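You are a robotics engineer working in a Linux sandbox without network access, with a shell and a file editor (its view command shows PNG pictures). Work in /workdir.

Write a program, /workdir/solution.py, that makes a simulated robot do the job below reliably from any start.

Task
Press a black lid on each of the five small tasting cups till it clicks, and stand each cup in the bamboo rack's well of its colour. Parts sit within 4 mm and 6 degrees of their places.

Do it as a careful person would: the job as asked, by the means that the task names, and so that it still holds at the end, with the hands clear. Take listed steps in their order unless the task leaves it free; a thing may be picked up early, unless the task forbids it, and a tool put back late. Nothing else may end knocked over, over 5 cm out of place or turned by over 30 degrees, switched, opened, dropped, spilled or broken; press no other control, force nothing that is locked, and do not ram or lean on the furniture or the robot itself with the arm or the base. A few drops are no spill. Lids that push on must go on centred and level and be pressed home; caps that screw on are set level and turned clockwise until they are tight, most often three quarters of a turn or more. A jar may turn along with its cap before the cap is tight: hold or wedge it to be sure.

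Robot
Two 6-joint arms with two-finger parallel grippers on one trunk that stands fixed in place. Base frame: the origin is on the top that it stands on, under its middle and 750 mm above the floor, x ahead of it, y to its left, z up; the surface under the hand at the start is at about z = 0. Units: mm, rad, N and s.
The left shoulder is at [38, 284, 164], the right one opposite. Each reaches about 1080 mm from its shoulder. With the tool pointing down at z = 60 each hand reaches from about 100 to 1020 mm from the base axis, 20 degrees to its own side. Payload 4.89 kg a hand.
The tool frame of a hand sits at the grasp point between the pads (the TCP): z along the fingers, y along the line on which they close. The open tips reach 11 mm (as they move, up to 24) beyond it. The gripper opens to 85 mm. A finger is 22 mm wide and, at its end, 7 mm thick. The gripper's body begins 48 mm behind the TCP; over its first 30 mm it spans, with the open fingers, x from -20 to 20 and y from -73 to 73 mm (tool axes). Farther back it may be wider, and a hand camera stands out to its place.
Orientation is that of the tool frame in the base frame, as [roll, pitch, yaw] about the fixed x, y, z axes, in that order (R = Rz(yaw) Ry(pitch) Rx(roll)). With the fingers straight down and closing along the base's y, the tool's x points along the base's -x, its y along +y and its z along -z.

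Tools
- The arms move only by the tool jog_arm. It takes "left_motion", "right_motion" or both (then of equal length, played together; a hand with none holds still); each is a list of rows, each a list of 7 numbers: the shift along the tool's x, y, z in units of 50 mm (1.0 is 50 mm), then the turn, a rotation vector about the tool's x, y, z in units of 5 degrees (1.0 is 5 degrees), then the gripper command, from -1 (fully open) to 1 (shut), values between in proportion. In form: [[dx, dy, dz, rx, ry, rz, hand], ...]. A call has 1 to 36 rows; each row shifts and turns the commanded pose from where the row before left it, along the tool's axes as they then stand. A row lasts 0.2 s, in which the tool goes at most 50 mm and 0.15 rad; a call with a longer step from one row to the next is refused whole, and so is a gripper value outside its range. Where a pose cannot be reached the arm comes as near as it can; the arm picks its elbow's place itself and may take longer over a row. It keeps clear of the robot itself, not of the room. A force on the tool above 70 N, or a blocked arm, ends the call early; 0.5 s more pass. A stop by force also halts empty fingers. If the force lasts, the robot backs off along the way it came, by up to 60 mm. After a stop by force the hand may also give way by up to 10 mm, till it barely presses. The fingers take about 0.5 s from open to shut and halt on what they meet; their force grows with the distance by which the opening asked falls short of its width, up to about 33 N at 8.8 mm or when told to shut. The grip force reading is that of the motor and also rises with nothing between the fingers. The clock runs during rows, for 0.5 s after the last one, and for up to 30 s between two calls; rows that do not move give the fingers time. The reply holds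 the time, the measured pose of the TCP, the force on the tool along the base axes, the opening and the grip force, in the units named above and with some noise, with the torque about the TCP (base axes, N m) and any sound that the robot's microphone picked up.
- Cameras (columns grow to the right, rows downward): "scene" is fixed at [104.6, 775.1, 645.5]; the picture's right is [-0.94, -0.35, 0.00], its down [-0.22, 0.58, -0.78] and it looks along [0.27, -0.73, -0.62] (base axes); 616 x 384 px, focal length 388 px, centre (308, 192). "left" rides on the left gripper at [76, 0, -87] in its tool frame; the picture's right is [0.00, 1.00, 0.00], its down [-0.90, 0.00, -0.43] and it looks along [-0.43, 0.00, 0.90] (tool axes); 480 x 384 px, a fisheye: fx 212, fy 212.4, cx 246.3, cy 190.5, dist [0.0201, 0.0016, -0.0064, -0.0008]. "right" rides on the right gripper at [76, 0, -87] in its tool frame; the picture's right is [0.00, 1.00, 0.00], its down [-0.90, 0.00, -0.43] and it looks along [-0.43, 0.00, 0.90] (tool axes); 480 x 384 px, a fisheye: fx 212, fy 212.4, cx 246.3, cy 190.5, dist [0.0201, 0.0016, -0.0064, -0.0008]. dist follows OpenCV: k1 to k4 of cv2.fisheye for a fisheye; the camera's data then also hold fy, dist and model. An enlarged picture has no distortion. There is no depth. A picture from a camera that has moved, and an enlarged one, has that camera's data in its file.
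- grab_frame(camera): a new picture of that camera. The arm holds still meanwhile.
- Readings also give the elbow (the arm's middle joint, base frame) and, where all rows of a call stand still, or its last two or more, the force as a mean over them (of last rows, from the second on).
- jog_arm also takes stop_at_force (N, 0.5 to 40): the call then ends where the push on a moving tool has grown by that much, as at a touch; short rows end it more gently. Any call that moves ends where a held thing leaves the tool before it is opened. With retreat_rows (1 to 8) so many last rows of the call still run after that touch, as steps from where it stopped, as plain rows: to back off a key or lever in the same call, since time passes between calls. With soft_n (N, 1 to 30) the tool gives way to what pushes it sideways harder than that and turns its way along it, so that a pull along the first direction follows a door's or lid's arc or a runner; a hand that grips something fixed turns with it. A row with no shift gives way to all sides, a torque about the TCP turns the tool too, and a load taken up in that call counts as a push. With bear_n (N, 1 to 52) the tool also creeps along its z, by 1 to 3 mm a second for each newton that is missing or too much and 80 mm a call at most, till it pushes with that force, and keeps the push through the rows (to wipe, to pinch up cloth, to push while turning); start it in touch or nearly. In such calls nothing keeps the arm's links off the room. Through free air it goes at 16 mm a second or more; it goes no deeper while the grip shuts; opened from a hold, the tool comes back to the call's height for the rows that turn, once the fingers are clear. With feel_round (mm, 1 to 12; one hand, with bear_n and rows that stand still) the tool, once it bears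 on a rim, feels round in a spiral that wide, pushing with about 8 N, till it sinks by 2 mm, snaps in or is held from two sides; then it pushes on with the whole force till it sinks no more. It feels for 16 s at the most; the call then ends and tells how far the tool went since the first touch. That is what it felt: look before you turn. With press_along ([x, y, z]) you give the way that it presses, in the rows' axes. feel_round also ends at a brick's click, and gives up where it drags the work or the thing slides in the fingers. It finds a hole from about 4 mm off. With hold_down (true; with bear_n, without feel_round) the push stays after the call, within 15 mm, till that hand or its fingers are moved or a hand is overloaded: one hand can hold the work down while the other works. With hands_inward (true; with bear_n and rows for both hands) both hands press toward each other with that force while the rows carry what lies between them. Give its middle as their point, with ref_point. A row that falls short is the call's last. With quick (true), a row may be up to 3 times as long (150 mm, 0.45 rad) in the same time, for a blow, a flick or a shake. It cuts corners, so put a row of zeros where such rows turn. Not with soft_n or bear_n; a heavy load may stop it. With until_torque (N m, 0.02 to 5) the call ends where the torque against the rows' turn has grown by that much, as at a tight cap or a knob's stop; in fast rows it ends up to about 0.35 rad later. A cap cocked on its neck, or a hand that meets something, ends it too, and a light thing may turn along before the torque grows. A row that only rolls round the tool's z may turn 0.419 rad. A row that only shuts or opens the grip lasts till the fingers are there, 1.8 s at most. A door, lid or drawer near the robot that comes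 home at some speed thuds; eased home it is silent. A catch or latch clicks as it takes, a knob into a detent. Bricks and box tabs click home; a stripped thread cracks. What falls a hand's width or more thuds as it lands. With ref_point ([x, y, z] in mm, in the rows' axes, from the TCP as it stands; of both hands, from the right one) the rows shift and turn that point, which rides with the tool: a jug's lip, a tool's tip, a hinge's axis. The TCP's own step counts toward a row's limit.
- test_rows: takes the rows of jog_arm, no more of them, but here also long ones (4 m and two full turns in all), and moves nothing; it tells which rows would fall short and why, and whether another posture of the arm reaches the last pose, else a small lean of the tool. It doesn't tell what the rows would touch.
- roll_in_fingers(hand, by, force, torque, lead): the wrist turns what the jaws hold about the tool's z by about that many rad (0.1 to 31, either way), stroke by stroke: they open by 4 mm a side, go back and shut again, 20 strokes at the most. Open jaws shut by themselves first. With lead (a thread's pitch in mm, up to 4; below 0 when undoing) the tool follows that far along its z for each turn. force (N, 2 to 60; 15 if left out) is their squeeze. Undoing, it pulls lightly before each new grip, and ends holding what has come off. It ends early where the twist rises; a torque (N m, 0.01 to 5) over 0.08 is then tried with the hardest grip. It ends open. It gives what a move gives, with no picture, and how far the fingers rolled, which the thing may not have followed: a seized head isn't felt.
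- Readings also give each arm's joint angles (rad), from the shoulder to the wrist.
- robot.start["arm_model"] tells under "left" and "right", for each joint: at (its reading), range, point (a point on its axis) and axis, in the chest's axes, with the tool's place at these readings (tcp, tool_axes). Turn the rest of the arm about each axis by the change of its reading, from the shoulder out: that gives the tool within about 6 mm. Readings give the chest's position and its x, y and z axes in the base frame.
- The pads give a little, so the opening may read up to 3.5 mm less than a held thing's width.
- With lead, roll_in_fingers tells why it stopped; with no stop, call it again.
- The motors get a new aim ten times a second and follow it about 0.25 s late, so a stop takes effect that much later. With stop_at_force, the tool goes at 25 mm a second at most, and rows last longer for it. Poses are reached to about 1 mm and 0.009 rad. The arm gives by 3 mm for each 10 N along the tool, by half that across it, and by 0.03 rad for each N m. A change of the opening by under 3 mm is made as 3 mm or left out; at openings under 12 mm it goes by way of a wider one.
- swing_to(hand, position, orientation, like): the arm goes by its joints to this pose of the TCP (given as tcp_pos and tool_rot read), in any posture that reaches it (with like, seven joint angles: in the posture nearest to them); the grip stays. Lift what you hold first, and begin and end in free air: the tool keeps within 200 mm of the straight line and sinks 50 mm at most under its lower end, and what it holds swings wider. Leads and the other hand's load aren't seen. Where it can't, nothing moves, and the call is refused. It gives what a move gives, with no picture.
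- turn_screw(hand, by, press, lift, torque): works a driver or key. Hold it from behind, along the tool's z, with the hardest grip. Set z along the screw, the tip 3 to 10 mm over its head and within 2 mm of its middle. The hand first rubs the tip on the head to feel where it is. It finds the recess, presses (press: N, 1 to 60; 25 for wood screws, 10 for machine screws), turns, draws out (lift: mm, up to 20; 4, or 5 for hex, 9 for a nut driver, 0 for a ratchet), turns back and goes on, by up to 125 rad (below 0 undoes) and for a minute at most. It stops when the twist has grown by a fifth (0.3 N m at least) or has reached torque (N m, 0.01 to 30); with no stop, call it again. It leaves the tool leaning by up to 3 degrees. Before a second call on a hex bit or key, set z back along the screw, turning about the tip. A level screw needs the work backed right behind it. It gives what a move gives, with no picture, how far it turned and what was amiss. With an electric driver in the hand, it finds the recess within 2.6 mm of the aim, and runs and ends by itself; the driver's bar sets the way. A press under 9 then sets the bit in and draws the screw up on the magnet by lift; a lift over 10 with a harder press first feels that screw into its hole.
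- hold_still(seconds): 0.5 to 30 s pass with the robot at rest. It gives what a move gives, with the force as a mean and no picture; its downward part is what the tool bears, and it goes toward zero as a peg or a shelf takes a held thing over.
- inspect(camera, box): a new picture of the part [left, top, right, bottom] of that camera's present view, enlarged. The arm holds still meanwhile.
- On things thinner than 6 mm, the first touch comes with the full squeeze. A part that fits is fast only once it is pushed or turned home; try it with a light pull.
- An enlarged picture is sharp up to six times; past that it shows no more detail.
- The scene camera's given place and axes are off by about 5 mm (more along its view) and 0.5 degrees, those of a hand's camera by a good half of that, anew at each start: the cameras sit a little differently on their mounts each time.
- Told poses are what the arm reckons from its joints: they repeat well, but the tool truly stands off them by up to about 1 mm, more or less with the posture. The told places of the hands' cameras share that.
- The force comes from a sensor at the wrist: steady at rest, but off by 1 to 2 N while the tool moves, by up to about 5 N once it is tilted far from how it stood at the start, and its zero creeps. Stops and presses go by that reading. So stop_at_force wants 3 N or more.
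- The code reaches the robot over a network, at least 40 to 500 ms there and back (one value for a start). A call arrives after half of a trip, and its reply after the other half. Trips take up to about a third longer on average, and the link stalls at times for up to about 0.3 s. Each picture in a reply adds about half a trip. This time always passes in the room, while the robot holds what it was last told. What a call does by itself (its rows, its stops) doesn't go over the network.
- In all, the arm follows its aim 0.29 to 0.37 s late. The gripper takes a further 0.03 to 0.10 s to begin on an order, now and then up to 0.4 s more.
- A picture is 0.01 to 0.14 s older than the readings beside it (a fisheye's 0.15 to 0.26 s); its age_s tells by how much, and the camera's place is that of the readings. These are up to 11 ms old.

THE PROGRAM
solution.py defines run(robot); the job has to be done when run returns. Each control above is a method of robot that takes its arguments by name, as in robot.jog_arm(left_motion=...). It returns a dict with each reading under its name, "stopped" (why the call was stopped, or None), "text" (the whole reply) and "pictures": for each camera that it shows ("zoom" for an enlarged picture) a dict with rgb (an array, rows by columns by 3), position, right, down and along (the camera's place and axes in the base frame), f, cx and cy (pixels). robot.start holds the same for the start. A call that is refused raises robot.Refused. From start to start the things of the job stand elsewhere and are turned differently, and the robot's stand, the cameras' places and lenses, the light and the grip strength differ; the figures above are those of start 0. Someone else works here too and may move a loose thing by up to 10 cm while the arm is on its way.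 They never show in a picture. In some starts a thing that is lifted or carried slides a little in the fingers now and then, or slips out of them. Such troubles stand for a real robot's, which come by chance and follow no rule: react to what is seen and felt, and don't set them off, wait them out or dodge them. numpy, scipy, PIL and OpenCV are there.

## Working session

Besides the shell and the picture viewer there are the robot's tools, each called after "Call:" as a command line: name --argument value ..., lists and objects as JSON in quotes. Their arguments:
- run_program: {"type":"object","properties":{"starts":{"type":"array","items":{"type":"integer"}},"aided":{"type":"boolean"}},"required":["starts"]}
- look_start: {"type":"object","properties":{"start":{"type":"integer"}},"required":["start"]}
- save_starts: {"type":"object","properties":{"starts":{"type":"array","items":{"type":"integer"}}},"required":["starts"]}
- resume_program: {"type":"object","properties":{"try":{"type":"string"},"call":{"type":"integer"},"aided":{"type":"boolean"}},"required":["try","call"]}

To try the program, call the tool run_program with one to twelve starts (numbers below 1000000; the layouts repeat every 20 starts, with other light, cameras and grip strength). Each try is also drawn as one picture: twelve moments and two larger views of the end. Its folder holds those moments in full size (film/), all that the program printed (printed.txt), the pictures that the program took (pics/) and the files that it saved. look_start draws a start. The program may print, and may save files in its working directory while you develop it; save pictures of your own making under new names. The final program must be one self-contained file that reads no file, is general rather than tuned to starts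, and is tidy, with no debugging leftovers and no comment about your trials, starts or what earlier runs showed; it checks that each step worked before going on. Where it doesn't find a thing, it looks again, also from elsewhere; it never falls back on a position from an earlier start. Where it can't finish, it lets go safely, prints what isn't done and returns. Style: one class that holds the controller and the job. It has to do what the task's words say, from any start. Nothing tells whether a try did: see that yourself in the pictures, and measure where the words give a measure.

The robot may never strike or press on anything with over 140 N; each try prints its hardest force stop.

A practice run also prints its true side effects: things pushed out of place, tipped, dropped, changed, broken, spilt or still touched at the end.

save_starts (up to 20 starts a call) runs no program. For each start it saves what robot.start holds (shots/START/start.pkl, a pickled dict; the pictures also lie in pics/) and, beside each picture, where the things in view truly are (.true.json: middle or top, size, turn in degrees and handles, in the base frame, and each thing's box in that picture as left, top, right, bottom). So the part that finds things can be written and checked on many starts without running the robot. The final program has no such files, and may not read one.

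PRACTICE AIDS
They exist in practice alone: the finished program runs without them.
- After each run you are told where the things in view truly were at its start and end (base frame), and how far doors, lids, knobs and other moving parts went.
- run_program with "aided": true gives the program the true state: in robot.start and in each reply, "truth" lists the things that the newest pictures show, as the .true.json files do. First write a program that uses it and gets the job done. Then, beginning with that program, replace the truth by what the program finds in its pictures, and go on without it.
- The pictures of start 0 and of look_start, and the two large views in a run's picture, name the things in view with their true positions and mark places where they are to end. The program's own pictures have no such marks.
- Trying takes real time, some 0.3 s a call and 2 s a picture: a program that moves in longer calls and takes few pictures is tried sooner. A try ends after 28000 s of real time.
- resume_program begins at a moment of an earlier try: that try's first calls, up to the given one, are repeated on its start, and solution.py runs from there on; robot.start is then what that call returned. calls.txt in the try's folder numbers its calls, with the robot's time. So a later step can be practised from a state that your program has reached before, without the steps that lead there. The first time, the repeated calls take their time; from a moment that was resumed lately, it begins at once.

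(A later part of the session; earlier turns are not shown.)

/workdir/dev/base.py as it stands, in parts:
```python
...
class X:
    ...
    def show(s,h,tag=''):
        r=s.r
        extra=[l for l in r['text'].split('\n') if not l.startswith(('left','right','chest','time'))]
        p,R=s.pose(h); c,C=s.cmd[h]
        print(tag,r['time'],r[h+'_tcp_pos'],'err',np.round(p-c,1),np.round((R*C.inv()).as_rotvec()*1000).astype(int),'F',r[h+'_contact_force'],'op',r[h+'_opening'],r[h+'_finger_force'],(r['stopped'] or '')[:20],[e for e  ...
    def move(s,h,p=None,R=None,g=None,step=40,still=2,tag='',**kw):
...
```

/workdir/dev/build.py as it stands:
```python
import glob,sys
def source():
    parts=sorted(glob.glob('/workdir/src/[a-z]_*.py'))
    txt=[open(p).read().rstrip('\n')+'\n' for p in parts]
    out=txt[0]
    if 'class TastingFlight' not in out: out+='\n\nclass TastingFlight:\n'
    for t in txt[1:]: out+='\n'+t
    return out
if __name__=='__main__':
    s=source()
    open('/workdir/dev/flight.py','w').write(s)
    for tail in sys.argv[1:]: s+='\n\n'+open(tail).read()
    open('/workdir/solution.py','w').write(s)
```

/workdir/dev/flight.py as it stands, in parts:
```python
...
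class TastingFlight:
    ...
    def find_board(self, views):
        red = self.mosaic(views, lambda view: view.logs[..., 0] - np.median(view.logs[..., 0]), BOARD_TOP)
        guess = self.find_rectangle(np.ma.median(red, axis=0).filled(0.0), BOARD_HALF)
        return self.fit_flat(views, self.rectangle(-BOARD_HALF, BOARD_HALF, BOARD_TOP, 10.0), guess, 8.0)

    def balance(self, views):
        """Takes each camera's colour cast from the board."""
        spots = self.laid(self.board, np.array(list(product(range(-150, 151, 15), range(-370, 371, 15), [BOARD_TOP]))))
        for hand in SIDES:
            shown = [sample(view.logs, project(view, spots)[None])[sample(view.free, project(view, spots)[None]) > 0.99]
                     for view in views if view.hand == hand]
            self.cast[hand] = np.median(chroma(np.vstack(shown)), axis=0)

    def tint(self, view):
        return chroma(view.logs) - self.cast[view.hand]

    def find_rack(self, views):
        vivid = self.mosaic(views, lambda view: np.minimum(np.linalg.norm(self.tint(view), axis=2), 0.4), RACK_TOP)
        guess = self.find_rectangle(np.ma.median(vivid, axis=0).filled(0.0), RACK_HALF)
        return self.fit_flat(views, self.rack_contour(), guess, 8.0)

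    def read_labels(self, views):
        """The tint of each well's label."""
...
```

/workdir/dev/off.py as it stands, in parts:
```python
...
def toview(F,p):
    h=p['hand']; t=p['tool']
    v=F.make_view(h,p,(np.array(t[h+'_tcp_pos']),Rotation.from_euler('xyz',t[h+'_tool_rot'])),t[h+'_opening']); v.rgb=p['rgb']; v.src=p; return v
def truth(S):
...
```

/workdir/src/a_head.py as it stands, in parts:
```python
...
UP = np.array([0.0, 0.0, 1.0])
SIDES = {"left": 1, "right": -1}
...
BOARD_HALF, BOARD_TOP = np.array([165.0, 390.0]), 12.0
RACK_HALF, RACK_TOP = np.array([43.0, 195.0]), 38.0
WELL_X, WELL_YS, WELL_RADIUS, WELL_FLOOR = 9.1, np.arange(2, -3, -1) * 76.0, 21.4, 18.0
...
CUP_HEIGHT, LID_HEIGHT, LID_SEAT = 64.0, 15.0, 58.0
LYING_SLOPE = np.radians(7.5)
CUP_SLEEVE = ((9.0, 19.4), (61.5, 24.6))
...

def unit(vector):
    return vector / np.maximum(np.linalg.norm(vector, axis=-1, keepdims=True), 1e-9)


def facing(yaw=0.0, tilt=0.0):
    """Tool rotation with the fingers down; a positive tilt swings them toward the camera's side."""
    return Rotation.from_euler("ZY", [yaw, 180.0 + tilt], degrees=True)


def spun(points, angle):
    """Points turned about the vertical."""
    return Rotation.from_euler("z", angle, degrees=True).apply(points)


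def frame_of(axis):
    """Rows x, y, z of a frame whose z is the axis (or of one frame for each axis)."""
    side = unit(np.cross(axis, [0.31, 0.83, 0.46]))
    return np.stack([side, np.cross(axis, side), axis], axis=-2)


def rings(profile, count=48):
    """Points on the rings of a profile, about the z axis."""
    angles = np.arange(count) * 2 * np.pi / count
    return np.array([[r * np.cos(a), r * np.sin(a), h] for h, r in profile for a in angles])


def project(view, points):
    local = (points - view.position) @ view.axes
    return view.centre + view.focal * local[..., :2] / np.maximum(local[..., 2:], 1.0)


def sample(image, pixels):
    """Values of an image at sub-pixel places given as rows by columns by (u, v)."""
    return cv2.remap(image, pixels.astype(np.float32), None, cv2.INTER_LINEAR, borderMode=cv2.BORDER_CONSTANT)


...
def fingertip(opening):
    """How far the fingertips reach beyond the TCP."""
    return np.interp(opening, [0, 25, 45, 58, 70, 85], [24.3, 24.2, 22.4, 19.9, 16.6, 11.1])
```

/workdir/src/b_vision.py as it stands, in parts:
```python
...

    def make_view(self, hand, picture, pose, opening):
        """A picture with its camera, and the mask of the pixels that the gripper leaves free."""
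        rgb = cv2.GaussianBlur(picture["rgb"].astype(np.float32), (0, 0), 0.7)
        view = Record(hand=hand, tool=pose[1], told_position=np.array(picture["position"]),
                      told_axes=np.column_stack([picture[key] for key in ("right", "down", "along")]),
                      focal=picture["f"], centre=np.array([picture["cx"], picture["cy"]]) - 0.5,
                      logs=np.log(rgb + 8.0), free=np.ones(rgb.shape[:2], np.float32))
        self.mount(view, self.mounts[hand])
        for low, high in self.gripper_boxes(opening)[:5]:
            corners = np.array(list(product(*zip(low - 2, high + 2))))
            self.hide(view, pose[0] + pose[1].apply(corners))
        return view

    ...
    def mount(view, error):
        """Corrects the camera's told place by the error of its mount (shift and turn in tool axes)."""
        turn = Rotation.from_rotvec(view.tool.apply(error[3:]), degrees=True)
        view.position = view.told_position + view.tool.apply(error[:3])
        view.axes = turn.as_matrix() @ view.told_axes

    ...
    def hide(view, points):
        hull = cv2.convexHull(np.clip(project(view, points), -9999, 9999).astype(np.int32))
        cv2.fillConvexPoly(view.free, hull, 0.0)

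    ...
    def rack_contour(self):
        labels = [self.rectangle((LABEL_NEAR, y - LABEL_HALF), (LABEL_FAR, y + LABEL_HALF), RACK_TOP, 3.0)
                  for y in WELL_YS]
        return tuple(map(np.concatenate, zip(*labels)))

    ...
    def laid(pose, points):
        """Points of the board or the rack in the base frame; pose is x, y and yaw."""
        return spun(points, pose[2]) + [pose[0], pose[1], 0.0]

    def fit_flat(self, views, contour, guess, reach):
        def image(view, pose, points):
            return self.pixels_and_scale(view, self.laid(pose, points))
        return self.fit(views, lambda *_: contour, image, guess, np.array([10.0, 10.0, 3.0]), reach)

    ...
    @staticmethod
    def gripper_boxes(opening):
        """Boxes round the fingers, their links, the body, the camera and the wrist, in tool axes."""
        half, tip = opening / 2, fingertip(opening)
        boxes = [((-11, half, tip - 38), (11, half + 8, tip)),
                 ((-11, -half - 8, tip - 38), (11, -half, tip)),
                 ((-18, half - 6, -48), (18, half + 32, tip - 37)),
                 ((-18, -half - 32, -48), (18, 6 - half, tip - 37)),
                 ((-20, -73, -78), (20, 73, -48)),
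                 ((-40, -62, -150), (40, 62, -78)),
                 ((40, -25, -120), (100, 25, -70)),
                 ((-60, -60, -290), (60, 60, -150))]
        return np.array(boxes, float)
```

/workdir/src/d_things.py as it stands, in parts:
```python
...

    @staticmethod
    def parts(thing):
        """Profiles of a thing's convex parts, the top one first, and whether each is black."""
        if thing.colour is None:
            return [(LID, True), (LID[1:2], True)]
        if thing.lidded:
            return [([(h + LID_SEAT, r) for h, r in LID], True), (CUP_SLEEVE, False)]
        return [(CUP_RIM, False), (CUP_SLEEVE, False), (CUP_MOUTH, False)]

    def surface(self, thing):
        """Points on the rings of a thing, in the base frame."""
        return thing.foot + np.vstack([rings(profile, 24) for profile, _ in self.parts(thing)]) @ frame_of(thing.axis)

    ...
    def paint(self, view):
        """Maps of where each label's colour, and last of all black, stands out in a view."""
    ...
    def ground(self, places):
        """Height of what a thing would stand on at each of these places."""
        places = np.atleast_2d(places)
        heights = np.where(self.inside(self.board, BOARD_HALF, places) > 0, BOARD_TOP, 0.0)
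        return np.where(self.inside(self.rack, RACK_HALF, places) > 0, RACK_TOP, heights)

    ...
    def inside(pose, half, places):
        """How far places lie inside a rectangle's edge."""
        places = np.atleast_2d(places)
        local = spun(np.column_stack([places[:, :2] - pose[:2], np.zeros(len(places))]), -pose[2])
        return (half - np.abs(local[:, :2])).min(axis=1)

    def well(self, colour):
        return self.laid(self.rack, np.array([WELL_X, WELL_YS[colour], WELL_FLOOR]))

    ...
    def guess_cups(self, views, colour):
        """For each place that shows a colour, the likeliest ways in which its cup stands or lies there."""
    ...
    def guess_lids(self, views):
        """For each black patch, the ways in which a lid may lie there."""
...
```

```bash
cd /workdir && python3 - <<'E'
import re
s=open('src/d_things.py').read()
s=re.sub(r"\n *if self\.verbose:.*","",s)
s+='''
    def examine(self, guesses):
        """Looks at a place from two sides and returns the guess that the pictures bear out, if any."""
        place = self.middle(guesses[0])
        hand = self.take_turn(place)
        views = []
        for side in (-1, 1)[::1 if self.pose(hand)[0][1] < place[1] else -1]:
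            spot = np.array([np.clip(place[0] + 50.0, 220.0, 560.0), place[1] + 65.0 * side])
            away = spot - self.bases[hand]
            self.travel(hand, [*(self.bases[hand] + unit(away) * max(np.linalg.norm(away), 270.0)), 200.0], facing())
            views.append(self.zoom(hand, place, 62.0))
        found = []
        for guess in guesses:
            thing = self.fit_thing(views, guess, 10.0, (8.0, 8.0, 4.0), 3.0 if abs(guess.axis[2]) == 1 else 8.0)
            found.append(self.fit_thing(views, thing, 3.0, (8.0, 8.0, 8.0), 8.0))
        best = max(found, key=lambda thing: thing.quality)
        return best if best.quality > GOOD_FIT and self.has_colour(views, best) else None

    def has_colour(self, views, thing):
        """Whether a cup's sleeve is nearest in hue to its own label; a lid must not be a cup's."""
        if thing.colour is None:
            return True
        points = rings([(h, np.interp(h, *zip(*CUP_SLEEVE))) for h in range(24, 57, 4)], 36) @ frame_of(thing.axis)
        normals = unit(points - np.outer(points @ thing.axis, thing.axis))
        votes = np.zeros(len(self.labels))
        for view in views:
            shown = Record(**{**vars(view), "free": view.free.copy()})
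            self.hide(shown, thing.foot + rings(self.parts(thing)[0][0]) @ frame_of(thing.axis))
            pixels = project(view, thing.foot + points)[None]
            weights = sample(shown.free, pixels)[0] * (normals @ unit(view.position - thing.foot) > 0.15)
            tints = sample(self.tint(view), pixels)[0]
            votes += weights @ ((unit(tints) @ unit(self.labels).T > 0.9) & (np.linalg.norm(tints, axis=1) > 0.15)[:, None])
        return votes.max() > 0 and np.argmax(votes) == thing.colour

    def survey(self):
        """Looks over the whole area and finds the board, the rack, the cups and the loose lids."""
        views, shift = [], 25.0 * (self.surveys % 3 - 1) * (self.surveys > 0)
        self.surveys += 1
        self.cups, self.lids = {}, []
        for hand, side in SIDES.items():
            self.take_turn([0.0, side])
            for x, y in ((420.0, 340.0), (300.0, 190.0), (420.0, 50.0)):
                self.travel(hand, [x + abs(shift), side * y + shift, 320.0], facing())
                views += [self.picture(hand, box) for box in ([31, 0, 246, 215], [246, 0, 461, 215])]
        self.locate_rack(views)
        for view in views:
            self.paint(view)
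        for colour in range(len(WELL_YS)):
            in_well = [[Record(colour=colour, lidded=True, foot=self.well(colour), axis=UP)]]
            groups = self.guess_cups(views, colour)
            for guesses in in_well + groups if colour in self.racked else groups + in_well * (colour in self.clicked):
                cup = self.examine(guesses)
                if cup:
                    self.cups[colour] = cup
                    break
        wanted = len(WELL_YS) - sum(cup.lidded for cup in self.cups.values())
        groups = [guesses for guesses in self.guess_lids(views)
                  if all(np.linalg.norm((self.middle(cup) - guesses[0].foot)[:2]) > 28.0 for cup in self.cups.values())]
        for guesses in groups[:wanted + 12]:
            lid = self.examine(guesses) if len(self.lids) < wanted else None
            if lid and all(np.linalg.norm(self.middle(lid) - self.middle(other)) > 10.0 for other in self.lids):
                self.lids.append(lid)

    def locate_rack(self, views):
        """Finds the board and the rack; the first time, also the cameras' errors and the wells' colours."""
        self.board, quality = self.find_board(views)
        if quality < 0.15:
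            raise Setback("the board is not to be seen")
        self.balance(views)
        if self.labels is not None:
            rack, quality = self.fit_flat(views, self.rack_contour(), self.rack, 4.0)
            self.rack = rack if quality > 0.3 else self.find_rack(views)[0]
            return
        self.rack, quality = self.find_rack(views)
        if quality < 0.25:
            raise Setback("the rack is not to be seen")
        close = []
        for hand, side in reversed(SIDES.items()):
            self.take_turn([0.0, side])
            shots = []
            for x, y, z, yaw in ((30, 50, 260, 0), (30, -40, 150, 0), (-20, 0, 170, 85), (-20, 0, 170, -85)):
                self.travel(hand, self.laid(self.rack, np.array([x, side * y, z])), facing(yaw))
                shots.append(self.picture(hand, [141, 0, 351, 210]))
            self.rack, error, quality = self.fit_mount(hand, shots)
            if quality < 0.75:
                raise Setback("the views of the rack do not agree")
            self.mounts[hand] = error
            close += shots
        for view in views + close:
            self.mount(view, self.mounts[view.hand])
        self.board = self.find_board(views)[0]
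        self.labels = self.read_labels(close)
'''
open('src/d_things.py','w').write(s)

s=open('src/b_vision.py').read()
a=s.index("    @staticmethod\n    def gripper_boxes"); s=s[:a].rstrip()+'\n'
s=s.replace('''    def make_view(''','''    def picture(self, hand, box):
        reply = self.robot.inspect(camera=hand, box=[int(edge) for edge in box])
        return self.make_view(hand, reply["pictures"]["zoom"], self.pose(hand), self.reading[hand + "_opening"])

    def zoom(self, hand, point, radius):
        """An enlarged picture of what lies within a radius of a point."""
        position, turn = self.pose(hand)
        lens = self.lenses[hand]
        ray = (turn.inv().apply(point - position) - lens.position) @ lens.axes
        middle = lens.centre + lens.focal * np.arctan2(np.linalg.norm(ray[:2]), ray[2]) * unit(ray[:2])
        half = np.clip(lens.focal * np.arctan2(radius, np.linalg.norm(ray)), 40.0, 110.0)
        middle = np.clip(middle, half, lens.size - half)
        return self.picture(hand, [*(middle - half), *(middle + half)])

    def make_view(''')
s=s.replace("self.gripper_boxes(opening)","gripper_boxes(opening)")
open('src/b_vision.py','w').write(s)

s=open('src/a_head.py').read()
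s=s.replace('''

def unit(''','''GOOD_FIT = 0.5

# The arms: where they wait, the yaws that their wrists allow, and how far the wrist is behind the TCP.
REST = np.array([520.0, 400.0, 380.0])
YAW_RANGE = {"left": (-150.0, 100.0), "right": (-100.0, 150.0)}
WRIST = 242.0
TOUCH, HARDEST_PRESS = 3.0, 58.0


class Setback(Exception):
    """A step did not go as planned; the scene has to be looked at anew."""


def unit(''',1)
s=s.replace('''def spun(''','''def yaw_and_tilt(turn):
    _, across, ahead = turn.as_matrix().T
    yaw = np.degrees(np.arctan2(-across[0], across[1]))
    return yaw, np.degrees(np.arctan2(-spun(ahead, -yaw)[0], -ahead[2]))


def spun(''',1)
s+='''

def gripper_boxes(opening):
    """Boxes round the fingers, their links, the body, its base, the camera and the wrist, in tool axes."""
    half, tip = opening / 2, fingertip(opening)
    return np.array([((-11, half, tip - 38), (11, half + 8, tip)),
                     ((-11, -half - 8, tip - 38), (11, -half, tip)),
                     ((-18, half - 6, -48), (18, half + 32, tip - 37)),
                     ((-18, -half - 32, -48), (18, 6 - half, tip - 37)),
                     ((-20, -73, -78), (20, 73, -48)),
                     ((-40, -62, -150), (40, 62, -78)),
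                     ((40, -25, -120), (100, 25, -70)),
                     ((-60, -60, -290), (60, 60, -150))], float)


def gripper_points(opening):
    return np.array([point for low, high in gripper_boxes(opening) for point in product(
        *(np.linspace(a, b, min(int((b - a) / 11) + 2, 5)) for a, b in zip(low, high)))])


class TastingFlight:
    """Finds the cups, the lids and the rack with the hands' cameras, and does the job with both arms."""

    def __init__(self, robot):
        self.robot = robot
        self.reading = robot.start
        self.asked = {hand: 85.0 for hand in SIDES}
        self.mounts = {hand: np.zeros(6) for hand in SIDES}
        self.cast, self.lenses, self.bases = {}, {}, {}
        for hand in SIDES:
            picture, (position, turn) = robot.start["pictures"][hand], self.pose(hand)
            self.lenses[hand] = Record(
                position=turn.inv().apply(picture["position"] - position), focal=picture["f"],
                axes=turn.inv().apply([picture[key] for key in ("right", "down", "along")]).T,
                centre=np.array([picture["cx"], picture["cy"]]), size=np.array(picture["rgb"].shape[1::-1]))
            foot = np.array(robot.start["arm_model"][hand]["point"][0]) @ np.array(robot.start["chest axes"])
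            self.bases[hand] = (foot + robot.start["chest position"])[:2]
        self.board = self.rack = self.labels = None
        self.cups, self.lids = {}, []
        self.clicked, self.racked = set(), set()
        self.held = None
        self.surveys = 0
        self.chance = np.random.default_rng(0)
'''
open('src/a_head.py','w').write(s)
E
cat > src/e_motion.py <<'E'
    # ------------------------------------------------------------------ moving the arms

    def pose(self, hand):
        return (np.array(self.reading[hand + "_tcp_pos"], float),
                Rotation.from_euler("xyz", self.reading[hand + "_tool_rot"]))

    def rows(self, hand, poses, step):
        """Rows that lead the tool from where it is through the poses, in straight lines."""
        position, turn = self.pose(hand)
        grip, rows = 1.0 - 2.0 * self.asked[hand] / 85.0, []
        for target, aim in poses:
            shift, twist = target - position, (turn.inv() * aim).as_rotvec()
            count = int(max(np.linalg.norm(shift) / step, np.linalg.norm(twist) / 0.13)) + 1
            for index in range(count):
                along = (turn * Rotation.from_rotvec(twist * index / count)).inv().apply(shift / count)
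                rows.append([*map(float, along / 50.0), *map(float, np.degrees(twist / count) / 5.0), grip])
            position, turn = target, aim
        return rows

    def move(self, hand, poses, step=40.0, **options):
        """Moves through the poses and lets the arm settle; tells whether it was stopped on the way."""
        rows = self.rows(hand, poses, step)
        rows += [[0.0] * 6 + rows[-1][6:]] * 2
        for first in range(0, len(rows), 36):
            self.reading = self.robot.jog_arm(**{hand + "_motion": rows[first:first + 36]}, **options)
            if self.reading["stopped"]:
                return True
        return False

    def shift(self, hand, by, step=40.0, **options):
        position, turn = self.pose(hand)
        return self.move(hand, [(position + by, turn)], step, **options)

    def grip(self, hand, opening):
        self.asked[hand] = float(np.clip(opening, 0.0, 85.0))
        self.shift(hand, np.zeros(3))

    def safe_height(self, hand, turn):
        """The TCP's height at which the fingers and what they hold pass over everything."""
        tops = [self.surface(thing)[:, 2].max() for thing in self.things()]
        below = 28.0
        if self.held:
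            below = max(below, np.linalg.norm(self.surface(self.held)[:, [0, 2]], axis=1).max())
        return max([WELL_FLOOR + LID_SEAT + LID_HEIGHT, *tops]) + 12.0 + below

    def route(self, hand, target, aim):
        """Poses that lead up, across and down to a pose, turning the way that the wrist allows."""
        position, turn = self.pose(hand)
        safe = self.safe_height(hand, turn)
        start, end = (np.array([*at[:2], max(at[2], safe)]) for at in (position, target))
        halfway = facing(*np.mean([yaw_and_tilt(turn), yaw_and_tilt(aim)], axis=0))
        poses = [(start, turn)] * int(start[2] > position[2] + 1.0)
        poses += [((start + end) / 2, halfway), (end, aim)]
        return poses + [(np.array(target, float), aim)] * int(end[2] > target[2] + 1.0)

    def travel(self, hand, target, aim):
        if self.move(hand, self.route(hand, target, aim)):
            raise Setback("the arm was stopped on its way")
        self.settle(hand, target, aim)

    def settle(self, hand, target, aim, tolerance=2.5):
        """Takes out what is left between the tool's pose and the one asked for."""
        for _ in range(3):
            position, turn = self.pose(hand)
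            miss = np.linalg.norm(position - target)
            if miss < tolerance and (turn.inv() * aim).magnitude() < 0.012 * tolerance:
                return
            if miss > 25.0 or self.move(hand, [(np.array(target, float), aim)]):
                break
        if np.linalg.norm(self.pose(hand)[0] - target) > 3.0:
            raise Setback("the arm did not reach its place")

    def rest(self, hand):
        """Takes a hand up and out to its side of the table."""
        target, (position, turn) = REST * [1, SIDES[hand], 1], self.pose(hand)
        if np.linalg.norm(position - target) > 5.0:
            if position[2] > 250.0:
                self.move(hand, [(np.array([*position[:2], target[2]]), turn)])
            self.travel(hand, target, facing())

    def take_turn(self, place):
        """The hand on whose side a place lies; the other one makes room."""
        hand, other = ("left", "right") if place[1] > 0 else ("right", "left")
        self.rest(other)
        return hand

    # ------------------------------------------------------------------ choosing poses

    def things(self):
        return [*self.cups.values(), *self.lids]

    @staticmethod
    def length(thing):
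        return LID_HEIGHT if thing.colour is None else LID_SEAT + LID_HEIGHT if thing.lidded else CUP_HEIGHT

    @staticmethod
    def middle(thing):
        return thing.foot + thing.axis * (LID_HEIGHT if thing.colour is None else CUP_HEIGHT) / 2

    def distance(self, thing, points):
        """How far points are from a thing, roughly."""
        along = (points - thing.foot) @ thing.axis
        across = np.linalg.norm(points - thing.foot - along[..., None] * thing.axis, axis=-1)
        radius = LID_WIDTH / 2 if thing.colour is None or thing.lidded else CUP_WIDTH / 2
        return np.maximum(across - radius, np.maximum(-along, along - self.length(thing)))

    def clearance(self, points, spared):
        """The least distance of points from the other things, the rack, the leaflet and the robot's post."""
        on_board = spun(points - [*self.board[:2], 0.0], -self.board[2])
        leaflet = np.max([(BOARD_HALF[0] + 10.0 - on_board[:, 0]) * 0.88 + points[:, 2] * 0.47,
                          np.abs(on_board[:, 1]) - 285.0, points[:, 2] - 275.0], axis=0)
        post = np.linalg.norm(points[:, :2], axis=1) - np.where(points[:, 2] < 125.0, 78.0, 45.0)
        rack = np.maximum(-self.inside(self.rack, RACK_HALF, points), 5.0 * (points[:, 2] - RACK_TOP))
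        board = np.maximum(-self.inside(self.board, BOARD_HALF, points), 15.0 * (points[:, 2] - BOARD_TOP))
        others = [self.distance(thing, points) for thing in self.things() if thing is not spared]
        return np.min([leaflet, post, rack, board, 15.0 * points[:, 2], *others])

    def choose(self, hand, options, opening, spared):
        """Of options with a cost, a position and a turn, the best one that is clear and in reach."""
        points, ranked = gripper_points(opening), []
        for option in options:
            yaw = yaw_and_tilt(option.turn)[0]
            reach = np.linalg.norm((option.position - option.turn.apply([0, 0, WRIST]))[:2] - self.bases[hand])
            if YAW_RANGE[hand][0] <= yaw <= YAW_RANGE[hand][1] and 225.0 < reach < 830.0:
                room = self.clearance(option.position + option.turn.apply(points), spared)
                if room > 1.0:
                    cost = option.cost - min(room, 12.0) + 0.01 * abs(yaw) + 0.1 * max(260.0 - reach, reach - 740.0, 0.0)
                    ranked.append((cost + self.chance.uniform(0.0, 0.1 + 0.5 * self.surveys), option))
        for _, option in sorted(ranked, key=lambda entry: entry[0])[:25]:
            rows = self.rows(hand, self.route(hand, option.position, option.turn), 80.0)
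            if len(rows) <= 36 and "every row is in reach" in self.robot.test_rows(**{hand + "_motion": rows})["text"]:
                return option
        return None

    def grasp(self, thing, yaw, tilt):
        """The tool's pose for holding a thing, and the thing's width there."""
        turn = facing(yaw, tilt)
        if thing.colour is None:
            height, depth, width = 3.5, 3.5, LID_WIDTH
        elif thing.axis[2] < 0.7:
            height, depth, width = 32.0, 11.0, 45.0
        else:
            height, depth, width = 62.0, 14.0, LID_WIDTH if thing.lidded else CUP_WIDTH
        aside = np.clip(tilt / 4.0, -5.0, 5.0) * (thing.colour is None and abs(thing.axis[2]) > 0.98)
        position = thing.foot + height * thing.axis + turn.apply([aside, 0.0, depth - fingertip(width)])
        tips = position + turn.apply(list(product((-11, 11), (-width / 2 - 7, width / 2 + 7), [fingertip(width)])))
        floor = self.ground(self.middle(thing))[0] if self.surface(thing)[:, 2].min() > 30.0 else BOARD_TOP * (
            self.inside(self.board, BOARD_HALF, self.middle(thing))[0] > 0)
        return Record(position=position + UP * max(floor + 1.5 - tips[:, 2].min(), 0.0), turn=turn, width=width)

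    def grasps(self, thing):
        """Ways to take a thing, with the fingers closing level and square to its axis."""
        heading = np.degrees(np.arctan2(thing.axis[1], thing.axis[0]))
        yaws = np.arange(-150, 151, 15) if abs(thing.axis[2]) > 0.99 else (heading + np.array([0, 180])) % 360 - 180
        options = []
        for yaw, tilt in product(yaws, range(-30, 31, 6)):
            option = self.grasp(thing, yaw, tilt)
            slant = self.slant(option.turn.inv().apply(thing.axis))
            if abs(thing.axis[2]) > 0.7:
                option.cost = 0.4 * min(abs(slant), 180.0 - abs(slant))
            else:
                option.cost = 0.05 * abs(tilt) + 30.0 * (not STANDING_TILTS[0] < slant < STANDING_TILTS[1])
            options.append(option)
        return options

    @staticmethod
    def slant(axis):
        """The tool's tilt at which an axis, given in tool axes, points up."""
        return np.degrees(np.arctan2(axis[0], -axis[2]))

    def posed(self, foot, turn):
        """The tool's pose that brings the held thing's foot to a place."""
        return Record(position=foot - turn.apply(self.held.foot), turn=turn, foot=foot, cost=0.0)

    def ways_to_stand(self, foot):
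        return [self.posed(foot, facing(yaw, self.slant(self.held.axis))) for yaw in range(-150, 151, 15)]

    def good_for_pressing(self, places):
        """Whether a cup at each place stands wholly on the board, where both hands can work on it."""
        places = np.atleast_2d(places)
        reach = np.array([np.linalg.norm(places[:, :2] - base, axis=1) for base in self.bases.values()])
        return ((self.inside(self.board, BOARD_HALF, places) > 16.0) & (self.inside(self.rack, RACK_HALF, places) < -18.0)
                & (reach.min(axis=0) > 265.0) & (reach.max(axis=0) < 720.0))

    def free_spots(self, near):
        """Roomy places on the board, best first and some way apart."""
        spots = self.laid(self.board, np.array(list(product(range(-130, 131, 10), range(-350, 351, 10), [BOARD_TOP]))))
        spots = spots[self.good_for_pressing(spots) & self.good_for_pressing(spots + [0, 12, 0])
                      & self.good_for_pressing(spots - [0, 12, 0])]
        room = np.min([np.linalg.norm((spots - self.middle(thing))[:, :2], axis=1) for thing in self.things()]
                      + [45.0 - self.inside(self.rack, RACK_HALF, spots), np.full(len(spots), 105.0)], axis=0)
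        chosen = []
        for index in np.argsort(0.03 * np.linalg.norm((spots - near)[:, :2], axis=1) - room):
            if room[index] > 70.0 and all(np.linalg.norm(spots[index] - other) > 35.0 for other in chosen):
                chosen.append(spots[index])
        return chosen[:10]
E
cat > src/f_job.py <<'E'
    # ------------------------------------------------------------------ handling things

    @staticmethod
    def changed(thing, **changes):
        return Record(**{**vars(thing), **changes})

    def look(self, hand, thing, cover=None):
        """The thing as a close picture shows it now; cover is a held thing that may hide part of it."""
        for reach in (6.0, 14.0):
            view = self.zoom(hand, self.middle(thing), 50.0 + reach)
            if cover:
                self.hide(view, self.surface(cover))
            seen = self.fit_thing([view], thing, reach, (8.0, 8.0, 0.4), 0.4 if abs(thing.axis[2]) > 0.99 else 3.0)
            if seen.quality > GOOD_FIT:
                return seen
        raise Setback("a thing is not where it was")

    def look_in_hand(self, hand):
        """Measures how the held thing sits in the fingers now, and returns it in the base frame."""
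        position, turn = self.pose(hand)
        if abs(self.reading[hand + "_opening"] - self.held.width) > 6.0:
            raise Setback("a thing has left the fingers")
        thing = self.changed(self.held, foot=position + turn.apply(self.held.foot), axis=turn.apply(self.held.axis))
        view = self.zoom(hand, self.middle(thing), 50.0)
        fits = [self.fit_thing([view], thing, 2.5, (2.0, 2.0, 0.7), 1.0), self.fit_thing([view], thing, 9.0, (6.0,) * 3, 8.0)]
        fits[1] = self.fit_thing([view], fits[1], 2.0, (6.0,) * 3, 8.0)
        seen = fits[int(fits[1].quality > fits[0].quality + 0.1)]
        if seen.quality < GOOD_FIT:
            raise Setback("the held thing is not to be made out")
        self.held = self.changed(seen, foot=turn.inv().apply(seen.foot - position), axis=turn.inv().apply(seen.axis))
        return seen

    def forget(self, thing):
        self.lids = [lid for lid in self.lids if lid is not thing]
        self.cups = {colour: cup for colour, cup in self.cups.items() if cup is not thing}

    def pick(self, thing):
        """Takes a thing up and returns the hand that holds it."""
        hand = self.take_turn(self.middle(thing))
        options = self.grasps(thing)
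        for margin in (14.0, 8.0):
            plan = self.choose(hand, options, options[0].width + margin, thing)
            if plan:
                break
        else:
            raise Setback("there is no room to take a thing")
        self.asked[hand] = plan.width + margin
        self.travel(hand, [*plan.position[:2], self.safe_height(hand, plan.turn) + 8.0], plan.turn)
        seen = self.look(hand, thing)
        plan = self.grasp(seen, *yaw_and_tilt(plan.turn))
        above = plan.position + UP * (self.surface(seen)[:, 2].max() + 34.0 - plan.position[2])
        self.move(hand, [(np.array([*above[:2], self.pose(hand)[0][2]]), plan.turn), (above, plan.turn)])
        self.settle(hand, above, plan.turn, 0.7)
        self.move(hand, [(plan.position, plan.turn)], 5.0, stop_at_force=TOUCH + 1.0)
        if self.pose(hand)[0][2] > plan.position[2] + 3.0:
            raise Setback("the fingers met something on their way down")
        self.grip(hand, plan.width - 4.5)
        width = self.reading[hand + "_opening"]
        if not plan.width - 3.5 < width < plan.width + 5.0:
            raise Setback("the fingers did not close on the thing")
        position, turn = self.pose(hand)
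        foot, axis = turn.inv().apply([seen.foot - position, seen.axis])
        self.forget(thing)
        self.held = self.changed(seen, foot=foot * [1, 0, 1], axis=unit(axis * [1, 0, 1]), width=width, hand=hand)
        if self.shift(hand, 24.0 * UP, 8.0):
            raise Setback("a thing slipped as it was lifted")
        return hand

    def lower(self, hand, foot, entry, tolerance):
        """Stands the held thing with its foot at a place; entry is the height from which it may touch."""
        yaw = yaw_and_tilt(self.pose(hand)[1])[0]
        for attempt in range(3):
            plan = self.posed(np.array([*foot[:2], entry + 5.0]), facing(yaw, self.slant(self.held.axis)))
            level = max(self.pose(hand)[0][2], plan.position[2])
            if self.move(hand, [(np.array([*plan.position[:2], level]), plan.turn), (plan.position, plan.turn)], 25.0):
                raise Setback("the arm was stopped over the place")
            self.look_in_hand(hand)
            plan = self.posed(np.array([*foot[:2], entry + 5.0]), facing(yaw, self.slant(self.held.axis)))
            self.settle(hand, plan.position, plan.turn, 0.6)
            touched = self.shift(hand, (foot[2] - entry - 10.0) * UP, 3.0, stop_at_force=TOUCH)
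            seen = self.look_in_hand(hand)
            miss = seen.foot - foot
            if touched and abs(miss[2]) < tolerance and np.linalg.norm(miss[:2]) < tolerance:
                return seen
            self.shift(hand, (entry + 5.0 - seen.foot[2]) * UP, 8.0)
        raise Setback("a thing does not come to rest where it should")

    def let_go(self, hand):
        """Opens the fingers and takes them straight up."""
        self.grip(hand, self.reading[hand + "_opening"] + 12.0)
        self.held = None
        position, turn = self.pose(hand)
        self.move(hand, [(np.array([*position[:2], max(position[2], self.safe_height(hand, turn) + 8.0)]), turn)], 20.0)

    def hover(self, hand, plan):
        """Carries the held thing to beside a place, so that the camera sees both."""
        aside = plan.turn.apply([-55.0, 0.0, 0.0]) * [1, 1, 0]
        self.travel(hand, [*(plan.position + aside)[:2], self.safe_height(hand, plan.turn)], plan.turn)
        return self.look_in_hand(hand)

    def keep(self, thing):
        if thing.colour is None:
            self.lids.append(thing)
        else:
            self.cups[thing.colour] = thing

    def put_down(self, hand):
        """Stands the held thing on a free spot of the board, or else lays it there."""
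        spots = self.free_spots(self.pose(hand)[0])
        options = []
        for rank, spot in enumerate(spots):
            for option in self.ways_to_stand(spot):
                option.cost = 1.0 * rank
                options.append(option)
        plan = self.choose(hand, options, self.held.width + 12.0, None)
        if not plan:
            raise Setback("there is no room to put a thing down")
        self.travel(hand, [*plan.position[:2], self.safe_height(hand, plan.turn)], plan.turn)
        thing = self.changed(self.lower(hand, plan.foot, BOARD_TOP + 3.0, 4.0), axis=UP)
        thing.foot[2] = BOARD_TOP
        self.let_go(hand)
        self.keep(self.look(hand, thing))

    def put_lid_on(self, lid, cup):
        hand = self.pick(lid)
        plan = self.choose(hand, self.ways_to_stand(cup.foot + (LID_SEAT + 2.0) * UP), LID_WIDTH + 12.0, cup)
        if not plan:
            raise Setback("there is no room to put a lid on")
        cup = self.look(hand, cup, self.hover(hand, plan))
        self.keep(cup)
        self.lower(hand, cup.foot + (LID_SEAT + 2.0) * UP, cup.foot[2] + CUP_HEIGHT, 2.2)
        self.let_go(hand)
        self.keep(self.changed(cup, lidded=True))
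        self.press(self.cups[cup.colour], hand)

    def press(self, cup, hand):
        """Presses on the middle of a cup's lid with the shut fingers, harder and harder till it clicks."""
        top = cup.foot + (LID_SEAT + LID_HEIGHT + fingertip(0.0)) * UP
        now = yaw_and_tilt(self.pose(hand)[1])[0]
        plan = self.choose(hand, [Record(position=top, turn=facing(yaw), cost=0.03 * abs(yaw - now))
                                  for yaw in range(-150, 151, 15)], 0.0, cup)
        if not plan:
            raise Setback("there is no room to press a lid")
        self.asked[hand] = 0.0
        self.travel(hand, top + 45.0 * UP, plan.turn)
        seen = self.look(hand, self.changed(cup, foot=cup.foot + 1.5 * UP))
        top[:2] = (seen.foot + LID_SEAT * seen.axis)[:2]
        self.move(hand, [(top + 10.0 * UP, plan.turn)])
        self.settle(hand, top + 10.0 * UP, plan.turn, 0.7)
        idle = self.reading[hand + "_contact_force"][2]
        if not self.shift(hand, -16.0 * UP, 3.0, stop_at_force=TOUCH):
            raise Setback("there is no lid under the fingers")
        clicked = self.reading.get("heard") == "snap"
        while not clicked and abs(self.reading[hand + "_contact_force"][2] - idle) < HARDEST_PRESS:
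            if self.shift(hand, -2.5 * UP) or self.pose(hand)[0][2] < top[2] - 8.0:
                break
            clicked = self.reading.get("heard") == "snap"
        self.shift(hand, 60.0 * UP, 15.0)
        if not clicked:
            raise Setback("a lid did not click")
        self.clicked.add(cup.colour)
        self.keep(self.look(hand, self.changed(cup, foot=np.array([*top[:2], cup.foot[2]]))))

    def put_in_well(self, cup):
        hand = self.pick(cup)
        plan = self.choose(hand, self.ways_to_stand(self.well(cup.colour)), LID_WIDTH + 12.0, None)
        if not plan:
            raise Setback("there is no room at a well")
        held = self.hover(hand, plan)
        view = self.zoom(hand, self.laid(self.rack, np.array([-15.0, WELL_YS[cup.colour], RACK_TOP])), 90.0)
        for thing in [held, *self.things()]:
            self.hide(view, self.surface(thing))
        rack, quality = self.fit_flat([view], self.rack_contour(), self.rack, 5.0)
        if quality < GOOD_FIT:
            raise Setback("the rack is not where it was")
        self.rack = rack
        self.lower(hand, self.well(cup.colour), RACK_TOP, 3.0)
        self.racked.add(cup.colour)
        self.let_go(hand)
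        self.keep(self.look(hand, self.changed(cup, foot=self.well(cup.colour), axis=UP)))

    # ------------------------------------------------------------------ the job

    def is_home(self, cup):
        return np.linalg.norm(cup.foot - self.well(cup.colour)) < 4.0 and cup.axis[2] > np.cos(np.radians(5.0))

    def step(self):
        """Does the next thing that the job needs; False if nothing is left that can be done."""
        self.clicked -= {colour for colour, cup in self.cups.items() if not cup.lidded}
        unready = [cup for colour, cup in self.cups.items() if colour not in self.clicked]
        for cup in unready:
            if cup.axis[2] < 0.99 or not self.good_for_pressing(cup.foot)[0]:
                self.put_down(self.pick(cup))
                return True
        for cup in unready:
            if cup.lidded:
                self.press(cup, self.take_turn(cup.foot))
                return True
        if unready and self.lids:
            lid, cup = min(product(self.lids, unready), key=lambda pair: np.linalg.norm(pair[0].foot - pair[1].foot))
            self.put_lid_on(lid, cup)
            return True
        if len(self.clicked) < len(WELL_YS) and self.surveys < 4:
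            return False
        for colour, cup in self.cups.items():
            if colour in self.clicked and not self.is_home(cup):
                if cup.axis[2] < 0.9:
                    self.put_down(self.pick(cup))
                else:
                    self.put_in_well(cup)
                return True
        return False

    def undone(self):
        """What is still missing, in words."""
        faults = []
        for colour in range(len(WELL_YS)):
            cup = self.cups.get(colour)
            name = f"the cup for well {colour + 1} from the left"
            if cup is None:
                faults.append(f"{name} was not found")
            elif not (cup.lidded and colour in self.clicked):
                faults.append(f"{name} has no lid pressed on")
            elif not self.is_home(cup):
                faults.append(f"{name} is not in its well")
        return faults

    def recover(self):
        """Puts down whatever is still held, and takes the hands up."""
        if self.held:
            hand = self.held.hand
            try:
                self.look_in_hand(hand)
                self.put_down(hand)
            except Setback:
                pass
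            if self.held:
                if self.reading[hand + "_opening"] > self.asked[hand] + 1.5:
                    self.shift(hand, (20.0 - self.pose(hand)[0][2]) * UP, 5.0, stop_at_force=TOUCH)
                self.let_go(hand)
        for hand in SIDES:
            if self.pose(hand)[0][2] < 200.0:
                if self.asked[hand] > 0.0:
                    self.grip(hand, max(self.asked[hand], self.reading[hand + "_opening"] + 8.0))
                self.shift(hand, (200.0 - self.pose(hand)[0][2]) * UP, 20.0)

    def run(self):
        for _ in range(12):
            try:
                for hand in SIDES:
                    self.asked[hand] = 85.0
                    self.rest(hand)
                self.survey()
                if not self.undone():
                    break
                for _ in range(30):
                    if not self.step():
                        break
            except Setback as setback:
                print("Looking again:", setback)
                self.recover()
        for hand in SIDES:
            self.rest(hand)
        print("Not done: " + "; ".join(self.undone()) if self.undone() else "All five cups are lidded and in their wells.")


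def run(robot):
    TastingFlight(robot).run()
E
python3 - <<'E'
s=open('/workdir/src/a_head.py').read()
s=s.replace("LYING_SLOPE =","CUP_WIDTH, LID_WIDTH = 52.0, 58.0\nLYING_SLOPE =").replace("WRIST = 242.0\n","WRIST = 242.0\nSTANDING_TILTS = (-35.0, 66.0)\n")
open('/workdir/src/a_head.py','w').write(s)
E
cat > dev/tail.py <<'E'
# ---- development wrapper
import pickle, time, sys, traceback
np.set_printoptions(suppress=True, linewidth=200, precision=1)
class Dev(TastingFlight):
    LOG = None
    def log(s, *a):
        print('%6.1f' % s.reading['time'], *a, file=s.LOG); s.LOG.flush()
    def d(s, t):
        if t is None: return 'None'
        return '%s%s %s ax%s q%.2f' % ('lid' if t.colour is None else 'GYRBP'[t.colour], '+' * t.lidded, t.foot.round(1), (np.degrees(t.axis[:2]).round(1) if t.axis[2] > .9 else (t.axis * 100).round()), getattr(t, 'quality', 0))
    def tr(s, t):
        if t is None: return ''
        best = None
        for u in s.truth:
            if ('sip lid' if t.colour is None else 'tasting cup') in u['name']:
                e = s.middle(t) - u['centre']
                if best is None or np.linalg.norm(e) < np.linalg.norm(best[0]): best = (e, u['tilt'])
        return '' if best is None else 'err%s t%s' % (best[0].round(1), best[1])
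    def picture(s, hand, box):
        reply = s.robot.inspect(camera=hand, box=[int(edge) for edge in box])
        p = reply['pictures']['zoom']; s.truth = reply.get('truth', [])
        v = s.make_view(hand, p, s.pose(hand), s.reading[hand + '_opening']); v.n = s.n; s.n += 1
        pickle.dump(dict(p, rgb=cv2.imencode('.jpg', p['rgb'][..., ::-1], [1, 97])[1], hand=hand, n=v.n, truth=s.truth, mount=s.mounts[hand], time=s.reading['time'], tool={k: x for k, x in s.reading.items() if k.startswith(hand)}), s.PICS); s.PICS.flush()
        return v
    def fit_thing(s, views, thing, *a):
        r = super().fit_thing(views, thing, *a); s.fits.append(r)
        pickle.dump(dict(fit=[v.n for v in views], guess=vars(thing), args=a, out=vars(r), by=sys._getframe(1).f_code.co_name), s.PICS)
        return r
    def move(s, hand, poses, step=40.0, **o):
        r = super().move(hand, poses, step, **o); q = s.reading
        if r or q.get('heard') or o or sys._getframe(2).f_code.co_name in ('grip', 'press'):
            s.log('     mv', hand[0], sys._getframe(2).f_code.co_name, q[hand + '_tcp_pos'], 'F', q[hand + '_contact_force'], 'op', q[hand + '_opening'], 'ask', round(s.asked[hand], 1), q[hand + '_finger_force'], (q['stopped'] or '')[:60], q.get('heard') or '')
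        if q.get('heard') not in (None, '', 'snap') or (r and not o): s.EV.append('%.0fs:%s/%s' % (q['time'], q.get('heard'), (q['stopped'] or '')[:30]))
        return r
    def choose(s, hand, options, opening, spared):
        r = super().choose(hand, options, opening, spared)
        s.log('   choose', hand, r and (r.position.round(1), np.round(yaw_and_tilt(r.turn)), 'room %.1f' % s.clearance(r.position + r.turn.apply(gripper_points(opening)), spared)))
        return r
    def fit_mount(s, *a):
        r = super().fit_mount(*a); s.log('mount', r); return r
def wrap(name, show):
    def f(s, *a, **k):
        s.fits = []
        if not show: s.log(name, *[s.d(x) if isinstance(x, Record) else x for x in a])
        try: r = getattr(TastingFlight, name)(s, *a, **k)
        except Setback as e:
            if not hasattr(e, 'seen'): e.seen = 1; s.log('!!', name, e, 'pic', s.n - 1, [s.d(x) for x in s.fits[-3:]]); s.EV.append('%.0fs:%s' % (s.reading['time'], name))
            raise
        if show: s.log('  ', name, 'p%d' % (s.n - 1), s.d(r), s.tr(r), np.round([x.quality * 100 for x in s.fits[-8:]]).astype(int), s.d(s.held) if name == 'look_in_hand' else '')
        return r
    setattr(Dev, name, f)
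for n in ('look', 'look_in_hand', 'examine'): wrap(n, True)
for n in ('survey', 'pick', 'put_down', 'put_lid_on', 'press', 'put_in_well', 'recover', 'lower'): wrap(n, False)
def make(robot):
    s = Dev(robot); s.LOG = open('log.txt', 'w'); s.PICS = open('views.pkl', 'wb'); s.n = 0; s.EV = []; s.fits = []; s.truth = []
    return s
def run(robot):
    s = make(robot); s.run(); print(s.EV)
E
python3 dev/build.py dev/tail.py && python3 -m py_compile solution.py && wc -l solution.py
```

```text
1113 solution.py
```

Call:
run_program --starts '[1]' --aided true

```text
start 1: the program ran to its end; ended at 674 s after 377 calls; force stops 0; side effects: none; picture: runs/011_start1/film.png
truly, at the start (base frame, mm): green tasting cup middle [337.0, -60.0, 44.0], turned 131.0 degrees; yellow tasting cup middle [272.0, -148.0, 44.0], turned 27.0 degrees; red tasting cup middle [231.0, 103.0, 44.0], turned 30.0 degrees; blue tasting cup middle [226.0, -65.0, 44.0], turned 121.0 degrees; purple tasting cup middle [298.0, 144.0, 44.0], turned 162.0 degrees; small sip lid middle [408.0, 244.0, 20.0], turned -90.0 degrees; small sip lid middle [508.0, 314.0, 20.0], turned -65.0 degrees; small sip lid middle [321.0, -323.0, 20.0], turned -123.0 degrees; small sip lid middle [439.0, -287.0, 20.0], turned 124.0 degrees; small sip lid middle [309.0, 300.0, 20.0], turned -21.0 degrees; tasting flight leaflet middle [671.0, -85.0, 133.0], turned -87.0 degrees; sip flap middle [791.0, 188.0, 162.0], turned to 0.0 degrees (shut 0.0, open 184.0); cup lid middle [789.0, 215.0, 153.0], turned 4.0 degrees; sip flap middle [798.0, 318.0, 162.0], turned to 0.0 degrees (shut 0.0, open 184.0); cup lid middle [794.0, 345.0, 153.0], turned 7.0 degrees; bamboo tasting rack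 middle [458.0, -26.0, 25.0], turned -90.0 degrees
truly, at the end (base frame, mm): green tasting cup middle [337.0, -60.0, 44.0], turned 131.0 degrees; yellow tasting cup middle [272.0, -148.0, 44.0], turned 27.0 degrees; red tasting cup middle [231.0, 103.0, 44.0], turned 30.0 degrees; blue tasting cup middle [226.0, -65.0, 44.0], turned 121.0 degrees; purple tasting cup middle [298.0, 144.0, 44.0], turned 162.0 degrees; small sip lid middle [408.0, 244.0, 20.0], turned -90.0 degrees; small sip lid middle [508.0, 314.0, 20.0], turned -65.0 degrees; small sip lid middle [321.0, -323.0, 20.0], turned -123.0 degrees; small sip lid middle [439.0, -287.0, 20.0], turned 124.0 degrees; small sip lid middle [309.0, 300.0, 20.0], turned -21.0 degrees; cup lid middle [794.0, 345.0, 153.0], turned 7.0 degrees; sip flap middle [798.0, 318.0, 162.0], turned to 0.0 degrees (shut 0.0, open 184.0); water jug middle [565.0, -660.0, 95.0], turned -90.0 degrees; cup lid middle [789.0, 215.0, 153.0], turned 4.0 degrees; sip flap middle [843.0, -291.0, 162.0], turned to 0.0 degrees (shut 0.0, open 184.0); sip flap middle [791.0, 188.0, 162.0], turned to 0.0 degrees (shut 0.0, open 184.0)
truly, parts that move: sip flap turns from 0 (shut) to 184 (open) degrees: 0 at the start, 0 to 0 on the way, 0 at the end; sip flap turns from 0 (shut) to 184 (open) degrees: 0 at the start, 0 to 0 on the way, 0 at the end; sip flap turns from 0 (shut) to 184 (open) degrees: 0 at the start, 0 to 0 on the way, 0 at the end; sip flap turns from 0 (shut) to 184 (open) degrees: 0 at the start, 0 to 0 on the way, 0 at the end; sip flap turns from 0 (shut) to 184 (open) degrees: 0 at the start, 0 to 0 on the way, 0 at the end; sip flap turns from 0 (shut) to 184 (open) degrees: 0 at the start, 0 to 0 on the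 way, 0 at the end
Looking again: the views of the rack do not agree
Looking again: the views of the rack do not agree
Looking again: the views of the rack do not agree
Looking again: the views of the rack do not agree
Looking again: the views of the rack do not agree
Looking again: the views of the rack do not agree
Looking again: the views of the rack do not agree
Looking again: the views of the rack do not agree
Looking again: the views of the rack do not agree
Looking again: the views of the rack do not agree
Looking again: the views of the rack do not agree
Looking again: the views of the rack do not agree
Not done: the cup for well 1 from the left was not found; the cup for well 2 from the left was not found; the cup for well 3 from the left was not found; the cup for well 4 from the left was not found; the cup for well 5 from the left was not found
['56s:survey', '111s:survey', '167s:survey', '222s:survey', '277s:survey', '332s:survey', '387s:survey', '442s:survey', '498s:survey', '552s:survey', '610s:survey', '665s:survey']
```

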